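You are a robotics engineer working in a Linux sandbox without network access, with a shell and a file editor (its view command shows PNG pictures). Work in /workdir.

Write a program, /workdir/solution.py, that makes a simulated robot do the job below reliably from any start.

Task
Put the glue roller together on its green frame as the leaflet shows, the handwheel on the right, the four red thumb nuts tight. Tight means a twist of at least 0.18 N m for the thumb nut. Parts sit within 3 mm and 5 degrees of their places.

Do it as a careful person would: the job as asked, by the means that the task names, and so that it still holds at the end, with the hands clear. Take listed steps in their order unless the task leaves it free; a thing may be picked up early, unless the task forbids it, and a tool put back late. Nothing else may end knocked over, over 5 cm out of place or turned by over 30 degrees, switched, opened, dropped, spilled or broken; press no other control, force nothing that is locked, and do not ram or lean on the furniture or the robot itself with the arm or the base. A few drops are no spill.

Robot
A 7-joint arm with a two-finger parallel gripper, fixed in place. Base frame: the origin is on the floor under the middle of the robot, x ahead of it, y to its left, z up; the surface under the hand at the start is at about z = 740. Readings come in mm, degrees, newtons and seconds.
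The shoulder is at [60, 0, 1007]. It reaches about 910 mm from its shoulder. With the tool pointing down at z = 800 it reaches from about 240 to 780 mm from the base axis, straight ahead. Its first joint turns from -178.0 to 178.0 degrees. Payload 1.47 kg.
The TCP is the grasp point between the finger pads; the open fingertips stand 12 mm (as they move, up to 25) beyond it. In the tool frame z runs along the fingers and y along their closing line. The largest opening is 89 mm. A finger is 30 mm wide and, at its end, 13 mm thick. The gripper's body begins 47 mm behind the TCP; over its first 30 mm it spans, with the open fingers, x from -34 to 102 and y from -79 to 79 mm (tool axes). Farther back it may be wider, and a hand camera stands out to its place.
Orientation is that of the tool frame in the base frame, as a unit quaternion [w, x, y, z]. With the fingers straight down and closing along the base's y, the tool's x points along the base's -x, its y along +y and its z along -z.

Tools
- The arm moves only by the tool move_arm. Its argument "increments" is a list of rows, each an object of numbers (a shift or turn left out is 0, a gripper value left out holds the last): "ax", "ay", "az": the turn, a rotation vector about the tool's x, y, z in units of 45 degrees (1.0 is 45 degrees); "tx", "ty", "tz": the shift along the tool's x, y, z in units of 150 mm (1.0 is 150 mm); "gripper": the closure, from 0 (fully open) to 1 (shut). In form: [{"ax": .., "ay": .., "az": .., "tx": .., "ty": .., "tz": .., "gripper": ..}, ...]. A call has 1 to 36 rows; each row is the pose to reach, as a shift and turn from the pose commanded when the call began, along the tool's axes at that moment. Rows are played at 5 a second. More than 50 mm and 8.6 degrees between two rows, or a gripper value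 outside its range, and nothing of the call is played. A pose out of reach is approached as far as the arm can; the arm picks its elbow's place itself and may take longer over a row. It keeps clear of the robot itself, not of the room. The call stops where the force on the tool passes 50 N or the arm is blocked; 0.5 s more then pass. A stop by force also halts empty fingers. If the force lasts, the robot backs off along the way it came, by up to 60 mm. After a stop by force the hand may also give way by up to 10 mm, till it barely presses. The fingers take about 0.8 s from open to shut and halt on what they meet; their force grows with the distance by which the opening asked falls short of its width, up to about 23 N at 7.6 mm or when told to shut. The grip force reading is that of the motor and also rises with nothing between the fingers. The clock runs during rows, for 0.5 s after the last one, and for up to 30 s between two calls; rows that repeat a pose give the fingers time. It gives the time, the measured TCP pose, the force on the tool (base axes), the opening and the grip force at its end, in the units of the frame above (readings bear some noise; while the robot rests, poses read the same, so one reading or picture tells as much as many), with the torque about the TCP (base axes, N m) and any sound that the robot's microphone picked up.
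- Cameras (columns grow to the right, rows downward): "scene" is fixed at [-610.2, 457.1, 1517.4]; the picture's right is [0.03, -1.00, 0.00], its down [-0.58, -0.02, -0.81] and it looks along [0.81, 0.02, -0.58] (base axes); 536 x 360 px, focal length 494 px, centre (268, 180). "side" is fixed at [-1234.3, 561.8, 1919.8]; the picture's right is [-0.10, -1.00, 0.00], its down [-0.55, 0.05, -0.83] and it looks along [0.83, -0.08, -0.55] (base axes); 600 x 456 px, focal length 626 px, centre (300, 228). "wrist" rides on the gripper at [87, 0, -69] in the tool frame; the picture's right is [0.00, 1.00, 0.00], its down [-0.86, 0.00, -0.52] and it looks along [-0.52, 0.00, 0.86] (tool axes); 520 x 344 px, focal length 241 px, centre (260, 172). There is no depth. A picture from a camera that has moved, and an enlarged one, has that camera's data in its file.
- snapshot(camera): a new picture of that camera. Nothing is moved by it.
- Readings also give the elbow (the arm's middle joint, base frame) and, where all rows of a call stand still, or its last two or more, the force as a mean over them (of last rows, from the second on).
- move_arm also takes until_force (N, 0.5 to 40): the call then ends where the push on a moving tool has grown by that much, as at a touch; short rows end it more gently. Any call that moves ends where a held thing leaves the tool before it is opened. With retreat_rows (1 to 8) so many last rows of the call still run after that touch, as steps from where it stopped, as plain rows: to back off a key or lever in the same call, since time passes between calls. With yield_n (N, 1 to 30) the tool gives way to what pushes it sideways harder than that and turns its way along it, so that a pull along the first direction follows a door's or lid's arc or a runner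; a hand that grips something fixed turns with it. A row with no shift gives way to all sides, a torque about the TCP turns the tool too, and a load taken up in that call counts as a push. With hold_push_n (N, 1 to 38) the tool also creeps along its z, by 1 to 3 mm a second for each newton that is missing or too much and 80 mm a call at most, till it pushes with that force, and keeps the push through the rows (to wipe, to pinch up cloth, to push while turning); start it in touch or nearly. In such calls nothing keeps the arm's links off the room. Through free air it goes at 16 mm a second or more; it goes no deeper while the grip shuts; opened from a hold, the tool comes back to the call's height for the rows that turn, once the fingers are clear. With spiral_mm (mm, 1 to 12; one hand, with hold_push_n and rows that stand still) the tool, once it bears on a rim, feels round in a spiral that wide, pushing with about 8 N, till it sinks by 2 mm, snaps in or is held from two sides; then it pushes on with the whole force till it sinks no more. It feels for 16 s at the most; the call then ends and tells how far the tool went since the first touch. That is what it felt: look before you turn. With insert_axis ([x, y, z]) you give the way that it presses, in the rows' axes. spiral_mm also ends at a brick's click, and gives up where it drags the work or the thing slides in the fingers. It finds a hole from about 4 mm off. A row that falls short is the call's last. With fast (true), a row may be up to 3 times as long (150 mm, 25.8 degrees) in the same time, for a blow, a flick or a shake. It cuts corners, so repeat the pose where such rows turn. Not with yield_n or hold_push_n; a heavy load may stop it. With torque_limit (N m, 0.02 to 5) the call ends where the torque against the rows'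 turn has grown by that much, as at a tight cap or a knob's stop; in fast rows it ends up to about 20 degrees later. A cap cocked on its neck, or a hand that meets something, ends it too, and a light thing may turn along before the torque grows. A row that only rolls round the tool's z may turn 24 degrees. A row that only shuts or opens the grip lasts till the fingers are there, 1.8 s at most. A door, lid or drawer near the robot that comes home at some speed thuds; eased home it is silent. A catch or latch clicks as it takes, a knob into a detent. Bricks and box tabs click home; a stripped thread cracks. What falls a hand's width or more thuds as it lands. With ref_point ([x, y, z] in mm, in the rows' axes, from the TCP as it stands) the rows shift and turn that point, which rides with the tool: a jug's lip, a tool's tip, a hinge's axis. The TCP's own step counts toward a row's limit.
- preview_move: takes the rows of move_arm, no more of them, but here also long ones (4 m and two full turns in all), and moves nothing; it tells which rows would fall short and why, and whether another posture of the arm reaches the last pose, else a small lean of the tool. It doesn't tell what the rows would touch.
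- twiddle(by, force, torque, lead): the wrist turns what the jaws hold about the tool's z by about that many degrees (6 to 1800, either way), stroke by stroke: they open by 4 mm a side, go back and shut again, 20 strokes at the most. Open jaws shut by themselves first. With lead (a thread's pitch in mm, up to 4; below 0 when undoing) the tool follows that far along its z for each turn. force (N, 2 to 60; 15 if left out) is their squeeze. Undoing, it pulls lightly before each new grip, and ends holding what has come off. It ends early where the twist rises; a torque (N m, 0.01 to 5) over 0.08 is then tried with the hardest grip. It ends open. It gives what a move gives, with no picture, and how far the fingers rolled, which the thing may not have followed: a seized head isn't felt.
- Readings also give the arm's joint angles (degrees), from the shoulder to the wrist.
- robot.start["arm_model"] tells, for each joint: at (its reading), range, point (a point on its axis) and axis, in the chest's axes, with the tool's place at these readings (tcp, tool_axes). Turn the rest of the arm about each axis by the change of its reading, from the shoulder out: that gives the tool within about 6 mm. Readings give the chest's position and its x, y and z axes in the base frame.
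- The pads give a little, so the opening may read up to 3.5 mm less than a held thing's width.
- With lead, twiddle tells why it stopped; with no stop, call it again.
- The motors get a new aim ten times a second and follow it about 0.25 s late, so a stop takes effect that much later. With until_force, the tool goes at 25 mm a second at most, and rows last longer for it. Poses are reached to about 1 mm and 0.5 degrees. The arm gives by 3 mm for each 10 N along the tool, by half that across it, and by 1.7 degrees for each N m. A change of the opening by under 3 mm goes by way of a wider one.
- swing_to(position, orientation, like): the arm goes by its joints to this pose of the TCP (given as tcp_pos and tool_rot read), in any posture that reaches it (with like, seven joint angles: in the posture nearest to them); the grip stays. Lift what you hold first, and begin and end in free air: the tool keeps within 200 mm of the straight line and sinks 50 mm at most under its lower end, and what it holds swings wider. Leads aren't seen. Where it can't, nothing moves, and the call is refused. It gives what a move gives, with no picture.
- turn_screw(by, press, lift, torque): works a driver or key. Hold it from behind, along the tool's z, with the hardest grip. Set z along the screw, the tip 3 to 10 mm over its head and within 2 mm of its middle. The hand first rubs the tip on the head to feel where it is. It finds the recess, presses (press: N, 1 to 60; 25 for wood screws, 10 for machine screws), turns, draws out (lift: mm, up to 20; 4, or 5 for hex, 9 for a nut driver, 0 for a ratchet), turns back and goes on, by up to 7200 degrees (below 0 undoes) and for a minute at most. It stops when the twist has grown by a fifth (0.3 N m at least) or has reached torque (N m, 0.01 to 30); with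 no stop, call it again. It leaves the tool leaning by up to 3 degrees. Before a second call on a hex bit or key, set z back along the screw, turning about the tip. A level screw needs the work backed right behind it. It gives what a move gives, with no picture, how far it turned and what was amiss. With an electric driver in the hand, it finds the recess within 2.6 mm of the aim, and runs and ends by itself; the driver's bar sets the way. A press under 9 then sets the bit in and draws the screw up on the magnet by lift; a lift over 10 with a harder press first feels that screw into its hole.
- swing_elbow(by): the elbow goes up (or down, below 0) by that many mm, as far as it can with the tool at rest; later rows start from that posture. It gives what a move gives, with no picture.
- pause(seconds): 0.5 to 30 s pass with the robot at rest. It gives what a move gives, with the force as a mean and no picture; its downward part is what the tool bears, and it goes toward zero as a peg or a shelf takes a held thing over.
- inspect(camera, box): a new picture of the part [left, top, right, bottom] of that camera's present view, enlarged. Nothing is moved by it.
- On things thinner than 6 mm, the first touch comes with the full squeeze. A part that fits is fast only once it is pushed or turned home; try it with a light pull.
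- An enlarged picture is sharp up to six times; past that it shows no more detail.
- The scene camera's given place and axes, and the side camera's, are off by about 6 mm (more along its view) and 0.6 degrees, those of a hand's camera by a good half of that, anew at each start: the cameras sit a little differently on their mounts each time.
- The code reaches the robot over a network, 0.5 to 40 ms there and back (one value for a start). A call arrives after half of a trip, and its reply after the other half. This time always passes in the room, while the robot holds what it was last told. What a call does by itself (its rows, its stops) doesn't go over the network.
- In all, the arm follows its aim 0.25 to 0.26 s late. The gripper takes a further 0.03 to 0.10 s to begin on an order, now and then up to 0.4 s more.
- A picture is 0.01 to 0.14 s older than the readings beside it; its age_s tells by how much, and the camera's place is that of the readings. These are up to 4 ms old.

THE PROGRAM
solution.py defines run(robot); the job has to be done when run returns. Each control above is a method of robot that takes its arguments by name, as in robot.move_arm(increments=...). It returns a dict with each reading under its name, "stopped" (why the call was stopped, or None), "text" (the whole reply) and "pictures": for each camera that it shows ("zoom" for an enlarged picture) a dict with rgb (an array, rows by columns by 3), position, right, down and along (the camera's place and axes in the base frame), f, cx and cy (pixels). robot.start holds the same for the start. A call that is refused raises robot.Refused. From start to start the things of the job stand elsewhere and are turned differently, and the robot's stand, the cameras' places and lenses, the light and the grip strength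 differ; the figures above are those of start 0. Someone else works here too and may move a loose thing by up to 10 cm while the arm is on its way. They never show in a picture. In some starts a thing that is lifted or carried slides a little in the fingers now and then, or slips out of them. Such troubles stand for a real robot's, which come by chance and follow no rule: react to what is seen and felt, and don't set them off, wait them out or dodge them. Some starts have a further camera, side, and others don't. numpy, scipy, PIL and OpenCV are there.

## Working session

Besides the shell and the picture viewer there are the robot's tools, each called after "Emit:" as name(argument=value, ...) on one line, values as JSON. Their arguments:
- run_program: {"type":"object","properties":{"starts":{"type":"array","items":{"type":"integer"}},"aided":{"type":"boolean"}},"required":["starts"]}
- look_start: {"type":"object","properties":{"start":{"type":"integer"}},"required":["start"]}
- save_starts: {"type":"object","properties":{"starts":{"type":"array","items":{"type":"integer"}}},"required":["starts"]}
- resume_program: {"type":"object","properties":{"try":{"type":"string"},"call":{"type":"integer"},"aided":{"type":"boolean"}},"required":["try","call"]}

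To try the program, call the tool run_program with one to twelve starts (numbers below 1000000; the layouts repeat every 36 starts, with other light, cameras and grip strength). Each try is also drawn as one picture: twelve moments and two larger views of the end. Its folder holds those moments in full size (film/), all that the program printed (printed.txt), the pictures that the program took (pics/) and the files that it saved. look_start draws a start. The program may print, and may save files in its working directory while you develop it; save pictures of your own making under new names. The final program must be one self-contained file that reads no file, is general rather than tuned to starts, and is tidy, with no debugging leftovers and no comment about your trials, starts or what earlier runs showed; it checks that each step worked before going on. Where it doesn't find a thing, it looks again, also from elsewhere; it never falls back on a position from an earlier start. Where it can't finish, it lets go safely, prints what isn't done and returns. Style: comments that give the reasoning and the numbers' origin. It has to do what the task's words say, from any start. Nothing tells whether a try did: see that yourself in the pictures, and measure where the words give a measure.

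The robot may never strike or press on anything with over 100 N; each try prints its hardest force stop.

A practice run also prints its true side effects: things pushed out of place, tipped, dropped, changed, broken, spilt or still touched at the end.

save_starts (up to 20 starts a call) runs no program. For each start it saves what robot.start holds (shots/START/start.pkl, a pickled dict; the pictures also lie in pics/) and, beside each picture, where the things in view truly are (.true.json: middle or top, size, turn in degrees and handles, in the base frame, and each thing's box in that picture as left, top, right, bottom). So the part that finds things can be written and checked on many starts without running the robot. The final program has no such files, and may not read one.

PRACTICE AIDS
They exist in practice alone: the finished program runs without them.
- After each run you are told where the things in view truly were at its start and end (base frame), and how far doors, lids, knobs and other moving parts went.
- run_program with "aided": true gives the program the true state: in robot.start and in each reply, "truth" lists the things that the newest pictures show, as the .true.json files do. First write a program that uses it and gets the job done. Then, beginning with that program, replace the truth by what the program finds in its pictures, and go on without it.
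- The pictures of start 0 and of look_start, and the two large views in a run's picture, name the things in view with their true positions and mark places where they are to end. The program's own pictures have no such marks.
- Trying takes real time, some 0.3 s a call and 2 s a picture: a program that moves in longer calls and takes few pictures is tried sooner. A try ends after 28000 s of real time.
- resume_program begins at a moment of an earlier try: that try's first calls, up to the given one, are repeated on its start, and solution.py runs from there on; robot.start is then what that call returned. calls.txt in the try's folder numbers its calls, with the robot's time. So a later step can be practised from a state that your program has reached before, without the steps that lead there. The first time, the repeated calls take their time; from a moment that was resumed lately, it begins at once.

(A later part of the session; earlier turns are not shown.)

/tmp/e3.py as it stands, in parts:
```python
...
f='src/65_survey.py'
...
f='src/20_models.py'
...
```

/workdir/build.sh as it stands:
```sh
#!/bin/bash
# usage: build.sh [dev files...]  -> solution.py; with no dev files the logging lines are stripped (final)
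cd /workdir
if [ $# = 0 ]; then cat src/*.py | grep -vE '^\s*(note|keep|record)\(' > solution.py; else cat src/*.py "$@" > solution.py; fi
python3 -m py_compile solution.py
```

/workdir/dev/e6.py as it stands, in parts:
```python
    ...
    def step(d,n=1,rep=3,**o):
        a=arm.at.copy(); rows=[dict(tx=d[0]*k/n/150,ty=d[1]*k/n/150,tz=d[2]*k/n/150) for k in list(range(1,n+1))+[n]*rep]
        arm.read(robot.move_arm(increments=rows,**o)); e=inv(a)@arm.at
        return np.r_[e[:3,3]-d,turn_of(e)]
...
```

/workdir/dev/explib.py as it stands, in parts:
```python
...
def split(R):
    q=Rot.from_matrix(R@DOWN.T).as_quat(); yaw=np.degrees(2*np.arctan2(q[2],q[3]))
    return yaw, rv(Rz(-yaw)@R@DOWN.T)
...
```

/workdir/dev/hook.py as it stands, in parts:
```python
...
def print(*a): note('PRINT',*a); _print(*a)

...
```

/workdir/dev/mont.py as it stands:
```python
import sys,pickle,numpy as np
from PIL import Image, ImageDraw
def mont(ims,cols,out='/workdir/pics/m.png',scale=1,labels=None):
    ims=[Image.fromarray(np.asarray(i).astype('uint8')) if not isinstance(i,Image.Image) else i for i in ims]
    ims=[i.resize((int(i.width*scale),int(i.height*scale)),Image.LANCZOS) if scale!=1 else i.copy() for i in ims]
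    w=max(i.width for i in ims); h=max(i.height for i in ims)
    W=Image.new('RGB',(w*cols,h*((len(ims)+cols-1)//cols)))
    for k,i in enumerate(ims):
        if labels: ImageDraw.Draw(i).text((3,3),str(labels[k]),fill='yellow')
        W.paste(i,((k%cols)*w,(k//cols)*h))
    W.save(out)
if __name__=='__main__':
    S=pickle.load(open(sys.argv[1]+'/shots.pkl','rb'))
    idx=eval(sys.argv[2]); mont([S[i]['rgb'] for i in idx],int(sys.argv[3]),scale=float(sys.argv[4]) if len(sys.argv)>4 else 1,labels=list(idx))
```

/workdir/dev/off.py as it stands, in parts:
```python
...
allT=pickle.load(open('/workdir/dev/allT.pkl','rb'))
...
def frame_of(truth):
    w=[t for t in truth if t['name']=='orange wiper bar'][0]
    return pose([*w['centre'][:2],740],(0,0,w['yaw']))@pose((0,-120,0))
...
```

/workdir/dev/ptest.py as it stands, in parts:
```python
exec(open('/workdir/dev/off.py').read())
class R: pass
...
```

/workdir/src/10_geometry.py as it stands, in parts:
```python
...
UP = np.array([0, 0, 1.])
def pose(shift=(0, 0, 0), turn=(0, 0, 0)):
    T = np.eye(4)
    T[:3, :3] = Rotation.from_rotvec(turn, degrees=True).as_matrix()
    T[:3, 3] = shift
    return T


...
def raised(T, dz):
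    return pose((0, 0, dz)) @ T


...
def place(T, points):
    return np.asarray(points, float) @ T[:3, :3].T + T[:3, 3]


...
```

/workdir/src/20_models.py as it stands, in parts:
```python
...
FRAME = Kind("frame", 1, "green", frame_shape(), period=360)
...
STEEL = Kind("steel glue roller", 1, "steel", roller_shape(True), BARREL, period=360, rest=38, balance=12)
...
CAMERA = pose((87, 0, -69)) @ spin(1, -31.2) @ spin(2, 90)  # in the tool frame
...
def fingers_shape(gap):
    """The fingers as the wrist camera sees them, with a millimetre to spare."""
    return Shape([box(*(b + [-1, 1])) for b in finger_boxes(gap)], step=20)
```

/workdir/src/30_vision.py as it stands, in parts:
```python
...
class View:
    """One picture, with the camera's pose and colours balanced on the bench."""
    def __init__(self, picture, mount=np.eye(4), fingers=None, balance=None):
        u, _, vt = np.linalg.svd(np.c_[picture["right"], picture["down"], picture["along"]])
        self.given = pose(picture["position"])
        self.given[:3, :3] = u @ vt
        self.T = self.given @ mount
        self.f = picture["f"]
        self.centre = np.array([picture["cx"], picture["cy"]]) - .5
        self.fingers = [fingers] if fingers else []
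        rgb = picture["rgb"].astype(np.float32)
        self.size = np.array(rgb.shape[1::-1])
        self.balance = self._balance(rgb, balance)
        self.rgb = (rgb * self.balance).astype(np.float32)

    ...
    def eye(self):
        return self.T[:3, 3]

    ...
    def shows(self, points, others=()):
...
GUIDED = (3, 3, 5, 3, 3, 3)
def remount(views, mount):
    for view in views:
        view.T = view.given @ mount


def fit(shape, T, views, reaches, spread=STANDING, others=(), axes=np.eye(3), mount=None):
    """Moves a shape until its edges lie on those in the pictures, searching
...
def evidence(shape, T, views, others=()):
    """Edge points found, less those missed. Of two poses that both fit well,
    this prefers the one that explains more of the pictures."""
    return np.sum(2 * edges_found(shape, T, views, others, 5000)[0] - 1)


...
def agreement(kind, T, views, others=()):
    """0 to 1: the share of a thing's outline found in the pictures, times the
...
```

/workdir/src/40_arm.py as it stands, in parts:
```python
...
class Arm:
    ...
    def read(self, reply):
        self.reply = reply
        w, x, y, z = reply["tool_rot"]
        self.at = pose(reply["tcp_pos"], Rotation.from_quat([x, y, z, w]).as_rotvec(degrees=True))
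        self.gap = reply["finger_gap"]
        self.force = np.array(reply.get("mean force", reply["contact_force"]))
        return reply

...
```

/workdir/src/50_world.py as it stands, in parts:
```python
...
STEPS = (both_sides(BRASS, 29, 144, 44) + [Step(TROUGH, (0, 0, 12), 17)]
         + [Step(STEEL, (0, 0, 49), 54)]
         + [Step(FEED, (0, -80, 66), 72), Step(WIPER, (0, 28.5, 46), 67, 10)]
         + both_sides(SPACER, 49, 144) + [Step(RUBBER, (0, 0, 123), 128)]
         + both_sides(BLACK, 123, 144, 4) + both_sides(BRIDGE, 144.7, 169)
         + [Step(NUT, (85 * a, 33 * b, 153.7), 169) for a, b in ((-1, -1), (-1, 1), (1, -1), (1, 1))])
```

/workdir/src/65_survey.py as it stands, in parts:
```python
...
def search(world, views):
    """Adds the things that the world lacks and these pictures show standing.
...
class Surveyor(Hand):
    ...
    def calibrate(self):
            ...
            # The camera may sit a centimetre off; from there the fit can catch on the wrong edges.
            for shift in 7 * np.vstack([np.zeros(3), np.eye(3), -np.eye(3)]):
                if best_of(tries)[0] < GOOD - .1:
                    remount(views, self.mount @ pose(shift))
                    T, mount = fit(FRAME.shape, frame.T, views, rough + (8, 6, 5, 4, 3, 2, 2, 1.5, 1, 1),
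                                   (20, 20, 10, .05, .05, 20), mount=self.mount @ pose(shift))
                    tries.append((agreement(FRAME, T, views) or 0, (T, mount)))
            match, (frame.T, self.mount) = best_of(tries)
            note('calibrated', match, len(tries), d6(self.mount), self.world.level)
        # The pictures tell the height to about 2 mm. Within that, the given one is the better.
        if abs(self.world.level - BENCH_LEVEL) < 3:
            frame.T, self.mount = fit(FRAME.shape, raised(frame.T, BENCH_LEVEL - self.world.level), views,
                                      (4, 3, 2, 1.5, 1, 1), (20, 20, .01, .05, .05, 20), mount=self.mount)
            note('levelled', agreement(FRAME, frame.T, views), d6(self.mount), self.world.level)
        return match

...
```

View /workdir/pics/m3.png

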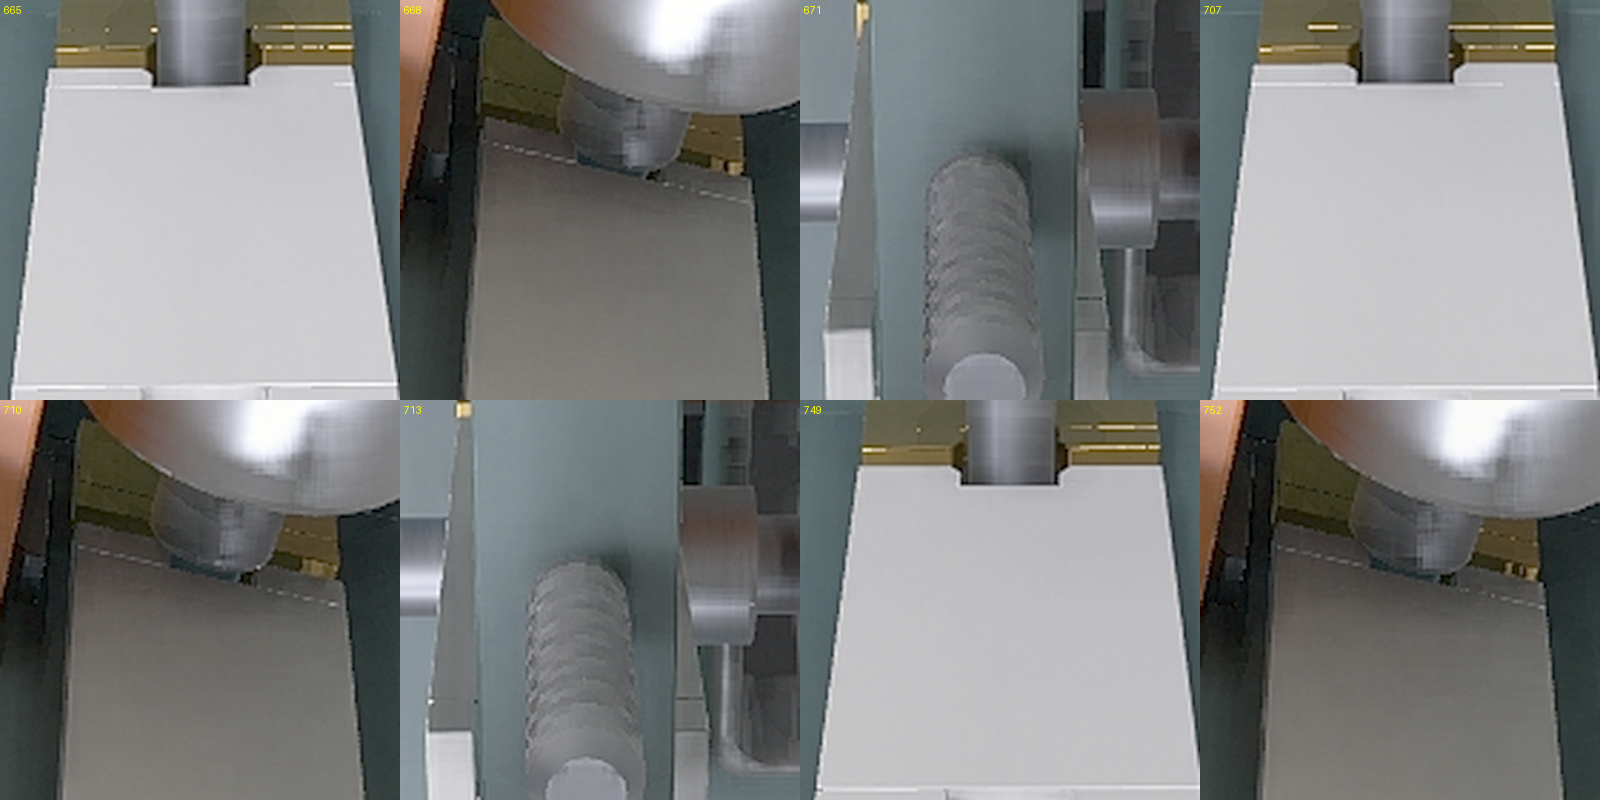

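```bash
cd /workdir && ./build.sh dev/hook.py && cat dev/off.py | head -40; cat dev/hook.py | head -60; grep -h -A9 '== steel' runs/032_start16[0-2]/log.txt | cut -c1-100 | head -14
```

```text
import sys,glob,pickle,time; sys.path.insert(0,'/workdir/dev')
from mont import mont
for f in sorted(glob.glob('/workdir/src/*.py')): exec(compile(open(f).read(),f,'exec'))
np.set_printoptions(suppress=True,precision=2,linewidth=170)
KINDS={k.name:k for k in [BRASS,TROUGH,STEEL,FEED,WIPER,SPACER,RUBBER,BLACK,BRIDGE,NUT]}
allT=pickle.load(open('/workdir/dev/allT.pkl','rb'))
def true_pose(t):
    k=KINDS[t['name']]; return pose(t['centre'],(0,0,t['yaw']))@pose(-k.shape.middle)
def overlay(view,items,scale=1.5,others=(),raw=False):
    im=cv2.resize(np.clip(view.rgb/view.balance,0,255).astype('uint8'),None,fx=scale,fy=scale,interpolation=cv2.INTER_CUBIC)
    for sh,T in items:
        P=place(T,sh.points[sh.edges_seen(place(inv(T),view.eye),900)]); P=P[view.shows(P,others)]
        for q in (view.project(P)+.5)*scale-.5: cv2.circle(im,(int(round(q[0]*8)),int(round(q[1]*8))),5,(255,0,255),-1,cv2.LINE_AA,3)
    return im
def mkview(p,mount=np.eye(4)): return View(p,mount,(fingers_shape(round(p['gap'])),p['at']))
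WOODEN_RESTS=[CRADLE,REST_UNDER[WIPER],REST_UNDER[BRIDGE],FEED_REST]
def true_world(truth,F):
    W=World(Thing(FRAME,F))
    for t in truth:
        if t['name'] in KINDS: W.things.append(Thing(KINDS[t['name']],true_pose(t)))
    for k,p in zip([0,0,1,2,3],[(-280,-80),(-280,5),(0,120),(360,100),(400,-45)]): W.things.append(Thing(WOODEN_RESTS[k],F@pose((*p,0))))
    W.clutter=place(F,[(x,158+z*.305,z) for x in range(-575,-140,5) for z in range(0,295,5)])
    W.walls=[(F[:3,1],F[:3,1]@F[:3,3]+295),(F[:3,0],F[:3,0]@F[:3,3]+726)]
    W.top=np.array([[-620,620],[-160,270.]]); W.leaflet[(BENCH_GRID[0,:,0]>-575)&(BENCH_GRID[0,:,0]<-140)]=158
    W.bench=W.on_top(place(F,BENCH_GRID.reshape(-1,3))).reshape(W.bench.shape); W.bench[cells(place(inv(F),W.space().points))]=False
    return W
def frame_of(truth):
    w=[t for t in truth if t['name']=='orange wiper bar'][0]
    return pose([*w['centre'][:2],740],(0,0,w['yaw']))@pose((0,-120,0))
def load_scan(d):
    F,top,walls,clutter,vs=pickle.load(open(d+'/scan.pkl','rb')); views=[]
    for x in vs:
        v=View.__new__(View); v.__dict__.update(x); v.rgb=(x['rgb']*v.balance).astype(np.float32); v.fingers=[(fingers_shape(89),x['fingers'])]; v.maps={}; views.append(v)
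    W=World(Thing(FRAME,F)); W.top,W.walls,W.clutter=top,walls,clutter
    h=Surveyor.__new__(Surveyor); h.world=W; h.map_bench(views); h.map_leaflet()
    return W,views
import json
from PIL import Image
ALLK={k.name:k for k in PARTS+[FRAME]+WOODEN_RESTS}
def load_world(path):
import pickle,time
np.set_printoptions(suppress=True,precision=2,linewidth=200)
KINDS={k.name:k for k in PARTS}
def true_pose(t):
    k=KINDS[t['name']]; return pose(t['centre'],(0,0,t['yaw']))@pose(-k.shape.middle)
WOODEN_RESTS=[CRADLE,REST_UNDER[WIPER],REST_UNDER[BRIDGE],FEED_REST]
def true_world(truth,F):
    W=World(Thing(FRAME,F))
    for t in truth:
        if t['name'] in KINDS: W.things.append(Thing(KINDS[t['name']],true_pose(t)))
    for k,p in zip([0,0,1,2,3],[(-280,-80),(-280,5),(0,120),(360,100),(400,-45)]): W.things.append(Thing(WOODEN_RESTS[k],F@pose((*p,0))))
    W.clutter=place(F,[(x,158+z*.305,z) for x in range(-575,-140,5) for z in range(0,295,5)])
    W.walls=[(F[:3,1],F[:3,1]@F[:3,3]+295),(F[:3,0],F[:3,0]@F[:3,3]+726)]
    W.top=np.array([[-620,640],[-160,270.]])
    return W
def frame_of(truth):
    w=[t for t in truth if t['name']=='orange wiper bar'][0]
    return pose([*w['centre'][:2],740],(0,0,w['yaw']))@pose((0,-120,0))
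NPIC=[0]
def keep(view,items,name,others=()):
    im=np.ascontiguousarray(np.clip(view.rgb/view.balance,0,255).astype('uint8'))
    for sh,T in items:
        P=place(T,sh.points[sh.edges_seen(place(inv(T),view.eye),900)]); P=P[view.shows(P,others)]
        for q in view.project(P): cv2.circle(im,(int(round(q[0]*8)),int(round(q[1]*8))),5,(255,0,255),-1,cv2.LINE_AA,3)
    cv2.imwrite(f'v{NPIC[0]:03d}_{name}.jpg',im[...,::-1]); note('#v',NPIC[0]); NPIC[0]+=1
def d6(T): return np.r_[T[:3,3],turn_of(T)].round(1).tolist()
def note(*a): print('  ',*[round(float(x),2) if isinstance(x,(float,np.floating)) else x for x in a])
_go=Arm.go
def _go2(self,goal,**o):
    a=self.aim.copy()
    try: return _go(self,goal,**o)
    except Trouble as e:
        note('GO FAILED',str(e),'from',a[:3,3],heading_and_lean(a),'to',goal[:3,3],heading_and_lean(goal),'posture',self.posture(goal),'at',self.at[:3,3],heading_and_lean(self.at),self.reply['joint angles'],self.force,self.gap); raise
Arm.go=_go2

_read=Arm.read; STAT=dict(aside=0,swings=0,back=0)
def _read2(self,reply):
    r=_read(self,reply)
    if hasattr(self,'span'):
        STAT['aside']=max(STAT['aside'],round(self.elbow_aside())); STAT['back']=max(STAT['back'],round(float(self.posture(self.at).behind)))
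        t=reply.get('text','')
        for l in t.split('\n'):
            if any(w in l.lower() for w in ('sound','heard','thud','crack','click')) and not l.startswith('truth'): note('SOUND',l[:150])
        if reply.get('stopped') and 'as much as was asked' not in reply['stopped'] and 'push' not in reply['stopped'] and 'touch' not in reply['stopped'] and 'twist' not in reply['stopped']: note('STOP',reply['stopped'][:170],'gap',self.gap,self.at[:3,3])
    return r
Arm.read=_read2
_re=Arm.raise_elbow
def _re2(self):
    a=self.elbow_aside(); _re(self)
    if a>70: STAT['swings']+=1; note('elbow',a,'->',self.elbow_aside())
Arm.raise_elbow=_re2
_survey=Surveyor.survey
def _survey2(self):
    _survey(self); note('found',len(self.world.things),'lacks',[k.name for k in PARTS if self.world.lacks(k)],d6(self.mount))
Surveyor.survey=_survey2
_find=Surveyor.find
def _find2(self,kinds,near,**o):
    old=list(self.world.things); _find(self,kinds,near,**o)
    note('FIND',[k.name for k in kinds],'->',[(t.kind.name,d6(inv(self.world.frame.T)@t.T)) for t in self.world.things if t not in old])
Surveyor.find=_find2
== steel glue roller 450.0
checkpoint 3 call 207 real 893
examined steel glue roller [-0.3, 0.1, -0.0, -0.0, -0.0, 1.3] 0.84 2 [-280.5, -79.9, 37.8, 0.0, -0.0
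#v 15
plan steel glue roller seat 8 44
last look [0.3, 0.0, 0.0, -0.0, -0.0, -0.1] 0.86 0.86
#v 16
#v rec 4
in hand False 0.78 0.84 0.92 [-1.0, -0.4, 0.4, 0.0, 0.8, -0.0]
#v 17
--
== steel glue roller 345.7
checkpoint 3 call 155 real 787
examined steel glue roller [0.2, 0.4, -0.0, -0.0, 0.0, 0.0] 0.86 2 [-279.9, -80.4, 38.1, -0.0, 0.0, 
```

```bash
cd /workdir && cat > dev/seats.py <<'E'
exec(open('/workdir/dev/off.py').read())
import re
def pics(d):
    fs=sorted(glob.glob(d+'/pics/*zoom.json'),key=lambda f:int(re.search(r'/(\d+)_zoom',f)[1]))
    return [(int(re.search(r'/(\d+)_zoom',f)[1]),json.load(open(f)),f[:-4]+'png') for f in fs]
def vw(p,mount,bal):
    j=dict(p[1]); j['rgb']=np.array(Image.open(p[2]).convert('RGB')); v=View(j,mount,balance=bal); v.fingers=[(fingers_shape(89),v.given@inv(CAMERA))]; return v
def aims(p,P,tol=30):
    j=p[1]; q=P-j['position']; z=q@j['along']
    return abs(j['f']*(q@j['right'])/z+j['cx']-260)<tol and abs(j['f']*(q@j['down'])/z+j['cy']-172)<tol and j['f']>250
def setup(d):
    s=int(d.split('start')[1]); F=frame_of(allT[s%36]); ps=pics(d); bal=vw(ps[0],np.eye(4),None).balance
    cal=[p for p in ps if abs(p[1]['f']/ps[0][1]['f']-1.5)<.01][:8]
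    views=[vw(p,np.eye(4),bal) for p in cal]; m=np.eye(4)
    if glob.glob(d+'/log.txt'):
        l=[l for l in open(d+'/log.txt') if l.startswith(('levelled','calibrated'))][-1]; x=eval(l[l.index('['):l.index(']')+1]); m=pose(x[:3],x[3:]); remount(views,m); r=()
    else: r=(24,20,16,12,10,8,6,5)
    F,m=fit(FRAME.shape,F,views,r+(4,3,2,1.5,1,1),(20,20,.01,.05,.05,20),mount=m)
    return F,m,bal,[p for p in ps if p[0]>cal[-1][0]],agreement(FRAME,F,views)
def groups(ps,F,step):
    P=place(F@pose(step.seat),step.kind.shape.middle); out=[]; last=-9
    for k,p in enumerate(ps):
        if aims(p,P):
            if k==last+1: out[-1].append(p)
            else: out.append([p])
            last=k
    return [g for g in out if len(g)>1]
def before(F,i): return [(FRAME.shape,F)]+[(s.kind.shape,F@pose(s.seat)) for s in STEPS[:i]]
E
cat > /tmp/s1.py <<'E'
exec(open('/workdir/dev/seats.py').read())
for d in ['runs/034_start182']+sorted(glob.glob('runs/032_*'))[:8]:
    F,m,bal,ps,a=setup(d); print(d,round(a,2))
    for i in (3,8):
        st=STEPS[i]; goal=F@pose(st.seat); oth=before(F,i)
        for g in groups(ps,F,st)[:1]:
            o=[]
            for p in g[:2]:
                v=vw(p,m,bal)
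                R=fit(st.kind.shape,goal,[v],(4,3,2,1.5,1,1),(3,.5,.5,.1,.1,.1),oth)
                G=fit(FRAME.shape,F,[v],(2,1.5,1,1),(1,1,.1,.05,.05,.1),oth[1:]+[(st.kind.shape,R)])
                o+=[(inv(F)@R)[0,3],(inv(G)@R)[0,3]]
            print('  ',st.kind.name[:5],'abs',np.array(o[::2]),'rel',np.array(o[1::2]))
    for i in (6,7,9,10):
        st=STEPS[i]; goal=F@pose(st.seat); oth=before(F,i)
        for g in groups(ps,F,st)[:4]:
            vs=[vw(p,m,bal) for p in g[:2]]; o=[]
            for dz in (0,4,8):
                P=fit(st.kind.shape,raised(goal,dz),vs,(5,4,3,2,1.5,1,1),GUIDED,oth); o.append((round((P-goal)[2,3],1),round(agreement(st.kind,P,vs,oth) or 0,2),round(evidence(st.kind.shape,P,vs,oth))))
            print('  ',st.kind.name[:5],g[0][0],[tuple(map(float,x)) for x in o])
E
timeout 550 python /tmp/s1.py
```

```text
runs/034_start182 0.85
   white 665 [(3.3, 0.97, 424.0), (3.3, 0.97, 424.0), (7.3, 0.83, 302.0)]
   white 707 [(3.3, 0.97, 424.0), (3.3, 0.97, 424.0), (7.3, 0.83, 292.0)]
   white 749 [(3.8, 0.95, 414.0), (3.8, 0.95, 414.0), (6.0, 0.83, 318.0)]
   white 783 [(-0.2, 0.96, 439.0), (3.8, 0.86, 355.0), (3.8, 0.86, 355.0)]
   black 1312 [(3.3, 0.97, 284.0), (3.3, 0.97, 281.0), (3.3, 0.97, 281.0)]
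   black 1337 [(3.3, 0.97, 282.0), (3.3, 0.97, 282.0), (3.3, 0.97, 283.0)]
   black 1364 [(3.3, 0.97, 279.0), (3.3, 0.97, 279.0), (3.3, 0.97, 279.0)]
   black 1390 [(3.6, 0.96, 270.0), (3.6, 0.96, 270.0), (3.6, 0.96, 270.0)]
runs/032_start144 0.78
   white 470 [(-0.6, 0.95, 393.0), (-0.6, 0.95, 393.0), (3.5, 0.77, 249.0)]
   white 511 [(-0.2, 0.92, 414.0), (1.7, 0.86, 351.0), (3.9, 0.85, 336.0)]
   black 597 [(-0.5, 0.96, 249.0), (-0.5, 0.96, 249.0), (-0.5, 0.96, 249.0)]
   black 688 [(-0.9, 0.0, 22.0), (7.7, 0.0, 3.0), (7.7, 0.0, 6.0)]
   black 652 [(-0.3, 0.94, 256.0), (-0.3, 0.94, 256.0), (-0.3, 0.94, 256.0)]
   black 721 [(-1.2, 0.0, 34.0), (7.7, 0.0, 11.0), (7.7, 0.0, 11.0)]
runs/032_start150 0.81
   white 468 [(-0.1, 0.95, 419.0), (-0.1, 0.95, 420.0), (3.9, 0.83, 289.0)]
   white 517 [(-0.4, 0.96, 437.0), (3.6, 0.85, 343.0), (3.6, 0.85, 343.0)]
   black 586 [(-1.1, 0.98, 249.0), (-1.1, 0.98, 248.0), (2.5, 0.72, 132.0)]
   black 663 [(5.3, 0.0, -7.0), (5.3, 0.0, -7.0), (8.0, 0.0, -12.0)]
   black 629 [(-0.8, 0.98, 251.0), (-0.8, 0.98, 264.0), (-0.8, 0.98, 251.0)]
   black 696 [(-0.8, 0.0, 61.0), (7.9, 0.0, -6.0), (8.4, 0.0, 10.0)]
runs/032_start156 0.85
   white 366 [(-0.1, 0.95, 414.0), (-0.0, 0.95, 414.0), (4.0, 0.84, 311.0)]
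   white 401 [(-0.3, 0.96, 434.0), (3.7, 0.86, 362.0), (4.2, 0.85, 346.0)]
   black 470 [(-0.3, 0.98, 270.0), (-0.3, 0.98, 269.0), (3.7, 0.76, 170.0)]
   black 577 [(-1.8, 0.0, 34.0), (1.3, 0.0, 63.0), (5.0, 0.0, 62.0)]
   black 529 [(-0.1, 0.9, 279.0), (-0.1, 0.9, 279.0), (3.6, 0.61, 130.0)]
   black 612 [(0.4, 0.0, 8.0), (0.4, 0.0, 7.0), (8.9, 0.0, -24.0)]
runs/032_start157 0.86
   white 442 [(-0.3, 0.96, 417.0), (1.7, 0.89, 359.0), (3.6, 0.83, 298.0)]
   white 478 [(-0.3, 0.94, 417.0), (1.8, 0.86, 351.0), (3.9, 0.82, 312.0)]
   black 555 [(0.0, 0.96, 254.0), (0.0, 0.96, 254.0), (0.0, 0.96, 254.0)]
   black 633 [(-0.2, 0.0, 49.0), (8.3, 0.0, 4.0), (8.3, 0.0, 2.0)]
   black 599 [(-0.3, 0.95, 246.0), (-0.3, 0.95, 247.0), (3.0, 0.7, 128.0)]
   black 666 [(-0.8, 0.0, 52.0), (8.2, 0.0, 31.0), (8.2, 0.0, 39.0)]
runs/032_start158 0.8
   white 393 [(-0.2, 0.94, 396.0), (2.0, 0.87, 339.0), (3.2, 0.76, 260.0)]
   white 430 [(-0.4, 0.94, 411.0), (3.7, 0.83, 327.0), (4.3, 0.81, 318.0)]
   black 508 [(-0.6, 0.96, 234.0), (-0.6, 0.96, 234.0), (-0.6, 0.96, 234.0)]
   black 576 [(-0.7, 0.0, -17.0), (-0.6, 0.0, -15.0), (8.3, 0.0, -22.0)]
   black 542 [(-0.5, 0.97, 249.0), (-0.5, 0.97, 249.0), (-0.5, 0.97, 248.0)]
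   black 610 [(-1.0, 0.0, 58.0), (7.9, 0.0, 8.0), (7.8, 0.0, 11.0)]
runs/032_start159 0.8
   white 408 [(-0.1, 0.95, 432.0), (-0.1, 0.95, 432.0), (3.7, 0.86, 349.0)]
   white 447 [(-0.3, 0.96, 432.0), (2.0, 0.9, 379.0), (3.7, 0.87, 357.0)]
   black 553 [(-0.1, 0.97, 269.0), (-0.1, 0.97, 270.0), (-0.1, 0.97, 270.0)]
   black 618 [(7.7, 0.0, 42.0), (7.9, 0.0, 43.0), (7.9, 0.0, 5.0)]
   black 585 [(-0.6, 0.99, 262.0), (-0.6, 0.99, 262.0), (3.9, 0.68, 116.0)]
   black 654 [(0.6, 0.0, -1.0), (0.6, 0.0, 1.0), (8.8, 0.0, -15.0)]
runs/032_start160 0.81
   rubbe abs [-0.27 -0.31] rel [-0.37 -0.06]
   white 431 [(-0.3, 0.97, 424.0), (1.5, 0.87, 351.0), (3.7, 0.85, 332.0)]
   white 465 [(-0.1, 0.95, 435.0), (2.1, 0.88, 370.0), (3.9, 0.87, 366.0)]
   black 540 [(-0.6, 0.96, 253.0), (-0.6, 0.96, 253.0), (-0.6, 0.96, 253.0)]
   black 621 [(1.3, 0.0, -2.0), (0.9, 0.0, -11.0), (6.6, 0.0, 36.0)]
   black 588 [(-0.3, 0.98, 261.0), (-0.3, 0.98, 261.0), (-0.3, 0.98, 262.0)]
   black 663 [(4.1, 0.0, 28.0), (4.2, 0.0, 35.0), (8.8, 0.0, 27.0)]
runs/032_start161 0.84
   white 354 [(0.1, 0.96, 425.0), (0.1, 0.96, 425.0), (4.2, 0.84, 319.0)]
   white 389 [(0.2, 0.94, 435.0), (0.2, 0.94, 435.0), (4.2, 0.86, 358.0)]
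   black 458 [(-0.6, 0.97, 263.0), (-0.6, 0.97, 263.0), (3.1, 0.69, 123.0)]
   black 539 [(-1.5, 0.0, -17.0), (0.3, 0.0, -12.0), (5.5, 0.0, -10.0)]
   black 506 [(-0.3, 0.97, 268.0), (-0.3, 0.97, 268.0), (3.5, 0.71, 136.0)]
   black 575 [(-0.1, 0.0, 40.0), (-0.0, 0.0, 38.0), (8.5, 0.0, 4.0)]
```

```bash
cd /workdir && cat > /tmp/s2.py <<'E'
exec(open('/workdir/dev/seats.py').read())
def off(v,F,i,oth):
    st=STEPS[i]; goal=F@pose(st.seat)
    R=fit(st.kind.shape,goal,[v],(4,3,2,1.5,1,1),(3,.5,.5,.1,.1,.1),oth)
    G=fit(FRAME.shape,F,[v],(2,1.5,1,1),(1,1,.1,.05,.05,.1),oth[1:]+[(st.kind.shape,R)])
    return (inv(F)@R)[0,3],(inv(G)@R)[0,3],agreement(st.kind,R,[v],oth) or 0
if sys.argv[1]=='a':
    F,m,bal,ps,a=setup('runs/034_start182')
    for p in ps:
        if 150<p[0]<830:
            v=vw(p,m,bal); sk=place(F@pose(STEPS[3].seat),STEEL.shape.skin)
            if v.shows(sk).mean()>.85:
                o=off(v,F,3,before(F,3))
                if o[2]>.5: print(p[0],np.array(o),round(p[1]['f']),np.array(p[1]['along']))
for d in sorted(glob.glob('runs/03[12]_*'))[int(sys.argv[2])::2]:
    cp=[int(l.split()[3]) for l in open(d+'/log.txt') if l.startswith('checkpoint')]
    if len(cp)<14: continue
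    F,m,bal,ps,a=setup(d); line=d[-3:]; gaps=[]
    for i in range(13):
        st=STEPS[i]; oth=before(F,i); P=place(F@pose(st.seat),st.kind.shape.middle)
        g=[p for p in ps if p[0]<=cp[i+1]+45 and p[0]>cp[i] and aims(p,P,70)]
        pair=[(a,b) for a,b in zip(g,g[1:]) if ps.index(b)==ps.index(a)+1]
        best=None
        for a,b in pair:
            vs=[vw(p,m,bal) for p in (a,b)]; Q=fit(st.kind.shape,F@pose(st.seat),vs,(5,4,3,2,1.5,1,1),GUIDED,oth); s0=agreement(st.kind,Q,vs,oth) or 0
            if s0>.6: best=vs,s0; break
        if not best: gaps.append(np.nan); continue
        vs,s0=best; Q=fit(st.kind.shape,F@pose(st.seat+4*UP),vs,(5,4,3,2,1.5,1,1),GUIDED,oth)
        gaps.append(s0-(agreement(st.kind,Q,vs,oth) or 0) if (Q-F)[2,3]-st.seat[2]>1.4 else 1)
        if i in(3,8): line+=f' {st.kind.name[:3]} '+' '.join('%.1f/%.1f'%off(v,F,i,oth)[:2] for v in vs)
    print(line,'|',' '.join('%.2f'%x for x in gaps),flush=True)
E
(timeout 560 python /tmp/s2.py b 1 > /tmp/s2b.txt 2>&1 &); timeout 560 python /tmp/s2.py a 0; sleep 15; cat /tmp/s2b.txt
```

```text
192 [-0.11  0.34  0.57] 581 [ 0.68 -0.39 -0.62]
224 [-0.4  -0.49  0.83] 422 [ 0.    0.67 -0.74]
226 [-0.55 -0.46  0.91] 647 [ 0.68  0.4  -0.62]
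260 [-0.35 -0.44  0.64] 531 [-0.06 -0.   -1.  ]
310 [-0.31 -0.49  0.69] 530 [-0.06 -0.   -1.  ]
407 [-0.14 -0.52  0.68] 530 [-0.06 -0.01 -1.  ]
435 [-0.01 -0.48  0.7 ] 530 [-0.05 -0.   -1.  ]
516 [-0.07 -0.39  0.68] 496 [-0.17 -0.65 -0.74]
540 [-0.23 -0.27  0.65] 530 [-0.06 -0.   -1.  ]
546 [-0.62 -0.47  0.67] 530 [-0.06 -0.   -1.  ]
551 [-0.67 -0.63  0.92] 447 [ 0.    0.69 -0.72]
609 [0.08 0.04 0.67] 310 [ 0.12 -0.5  -0.85]
621 [-0.19  0.19  0.7 ] 580 [ 0.47 -0.48 -0.74]
672 [-0.05  0.02  0.68] 241 [-0.52 -0.01 -0.85]
714 [-0.04 -0.02  0.69] 241 [-0.52 -0.01 -0.85]
146 ste 0.2/0.1 0.2/0.1 | 1.00 0.19 1.00 1.00 1.00 1.00 1.00 nan nan nan nan nan nan
148 ste 0.7/0.7 -0.1/-0.3 rub -0.1/-0.1 0.2/0.2 | 1.00 1.00 1.00 1.00 1.00 1.00 1.00 0.09 1.00 nan nan nan nan
150 ste -0.1/0.0 0.1/-0.1 | 1.00 1.00 1.00 1.00 nan nan nan nan nan nan nan nan nan
152 ste -0.3/-0.0 -0.2/-0.2 | 1.00 1.00 1.00 1.00 1.00 0.18 0.07 nan nan nan nan nan nan
154 ste 0.7/0.8 -0.2/-0.2 | 1.00 1.00 1.00 1.00 1.00 0.22 nan nan nan nan nan nan nan
144 ste 1.1/1.0 -0.6/-0.6 | 1.00 1.00 1.00 1.00 1.00 nan nan nan nan nan nan nan nan
156 ste -0.8/-1.0 -0.3/-0.4 | 1.00 1.00 1.00 0.09 1.00 0.23 1.00 0.10 nan nan nan nan nan
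158 ste 0.4/0.2 -1.4/-1.4 | 1.00 1.00 1.00 0.14 1.00 0.24 0.07 nan nan nan nan nan nan
160 ste -0.1/-0.1 -0.0/0.1 | 1.00 1.00 1.00 0.15 1.00 0.14 nan nan nan nan nan nan nan
162 ste 0.5/0.8 1.3/0.8 | 1.00 1.00 1.00 1.00 1.00 0.34 0.12 nan nan nan nan nan nan
164 ste -2.0/-2.1 -1.0/-0.8 | 1.00 1.00 1.00 0.12 1.00 0.07 1.00 1.00 nan nan nan nan nan
145 ste 0.9/0.7 -1.4/-1.4 | 1.00 1.00 1.00 1.00 1.00 0.24 nan nan nan nan nan nan nan
147 ste 0.8/0.8 0.4/0.7 | 1.00 1.00 1.00 1.00 1.00 0.19 0.06 nan nan nan nan nan nan
149 ste -0.0/-0.1 -0.2/-0.5 | 0.12 1.00 1.00 1.00 1.00 1.00 0.07 nan nan nan nan nan nan
151 | 1.00 1.00 nan nan nan nan nan nan nan nan nan nan nan
153 ste -1.9/-1.9 -1.6/-1.5 rub 0.5/0.2 0.2/0.4 | 1.00 1.00 1.00 0.16 1.00 0.17 0.08 1.00 1.00 nan nan nan nan
155 ste 0.3/0.3 -0.8/-0.7 | 1.00 1.00 1.00 1.00 1.00 1.00 0.10 nan nan nan nan nan nan
150 ste -0.3/-0.3 -0.3/-0.5 | 1.00 1.00 1.00 1.00 1.00 nan nan nan nan nan nan nan nan
157 ste -1.8/-1.8 -0.8/-0.7 | 1.00 1.00 1.00 0.10 1.00 0.24 nan nan nan nan nan nan nan
159 ste -0.8/-1.0 -1.4/-1.3 | 1.00 1.00 1.00 1.00 1.00 1.00 1.00 nan nan nan nan nan nan
161 ste 0.9/0.9 0.0/0.1 | 1.00 1.00 1.00 0.05 1.00 0.26 1.00 1.00 nan nan nan nan nan
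163 ste -0.4/-0.8 -0.5/-0.9 | 1.00 1.00 1.00 1.00 1.00 1.00 nan nan nan nan nan nan nan
165 ste 0.4/0.5 -1.9/-1.9 | 1.00 1.00 1.00 0.04 1.00 0.22 0.12 nan nan nan nan nan nan
```

```bash
cd /workdir; ls; ls dev dev/good; cat build.sh; wc -l src/*
```

```text
__pycache__
build.sh
dev
log.txt
pics
runs
shots
solution.py
src
start0
dev:
L
allT.pkl
drop.py
dtest.py
e1.py
e2.py
e3.py
e4.py
e5.py
e6.py
e7.py
e8.py
e9.py
ed.py
explib.py
geo.py
good
hold2.pkl
hold2.py
hold3.py
holds.py
hook.py
lv.py
mm.py
mont.py
mv.py
off.py
pfit.py
prof.py
ptest.py
raw.py
res.py
seats.py
st2.sh
stest.py
sutest.py
trhold.py
tri.py
ttest.py
wdrop.py
why.py
why2.py
wtest.py

dev/good:
final_033.py
src_030.py
src_032.py
#!/bin/bash
# usage: build.sh [dev files...]  -> solution.py; with no dev files the logging lines are stripped (final)
cd /workdir
if [ $# = 0 ]; then cat src/*.py | grep -vE '^\s*(note|keep|record)\(' > solution.py; else cat src/*.py "$@" > solution.py; fi
python3 -m py_compile solution.py
   209 src/10_geometry.py
   197 src/20_models.py
   325 src/30_vision.py
   209 src/40_arm.py
   497 src/50_world.py
   153 src/60_hand.py
   404 src/65_survey.py
   271 src/70_skills.py
   151 src/80_job.py
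  2416 total
```

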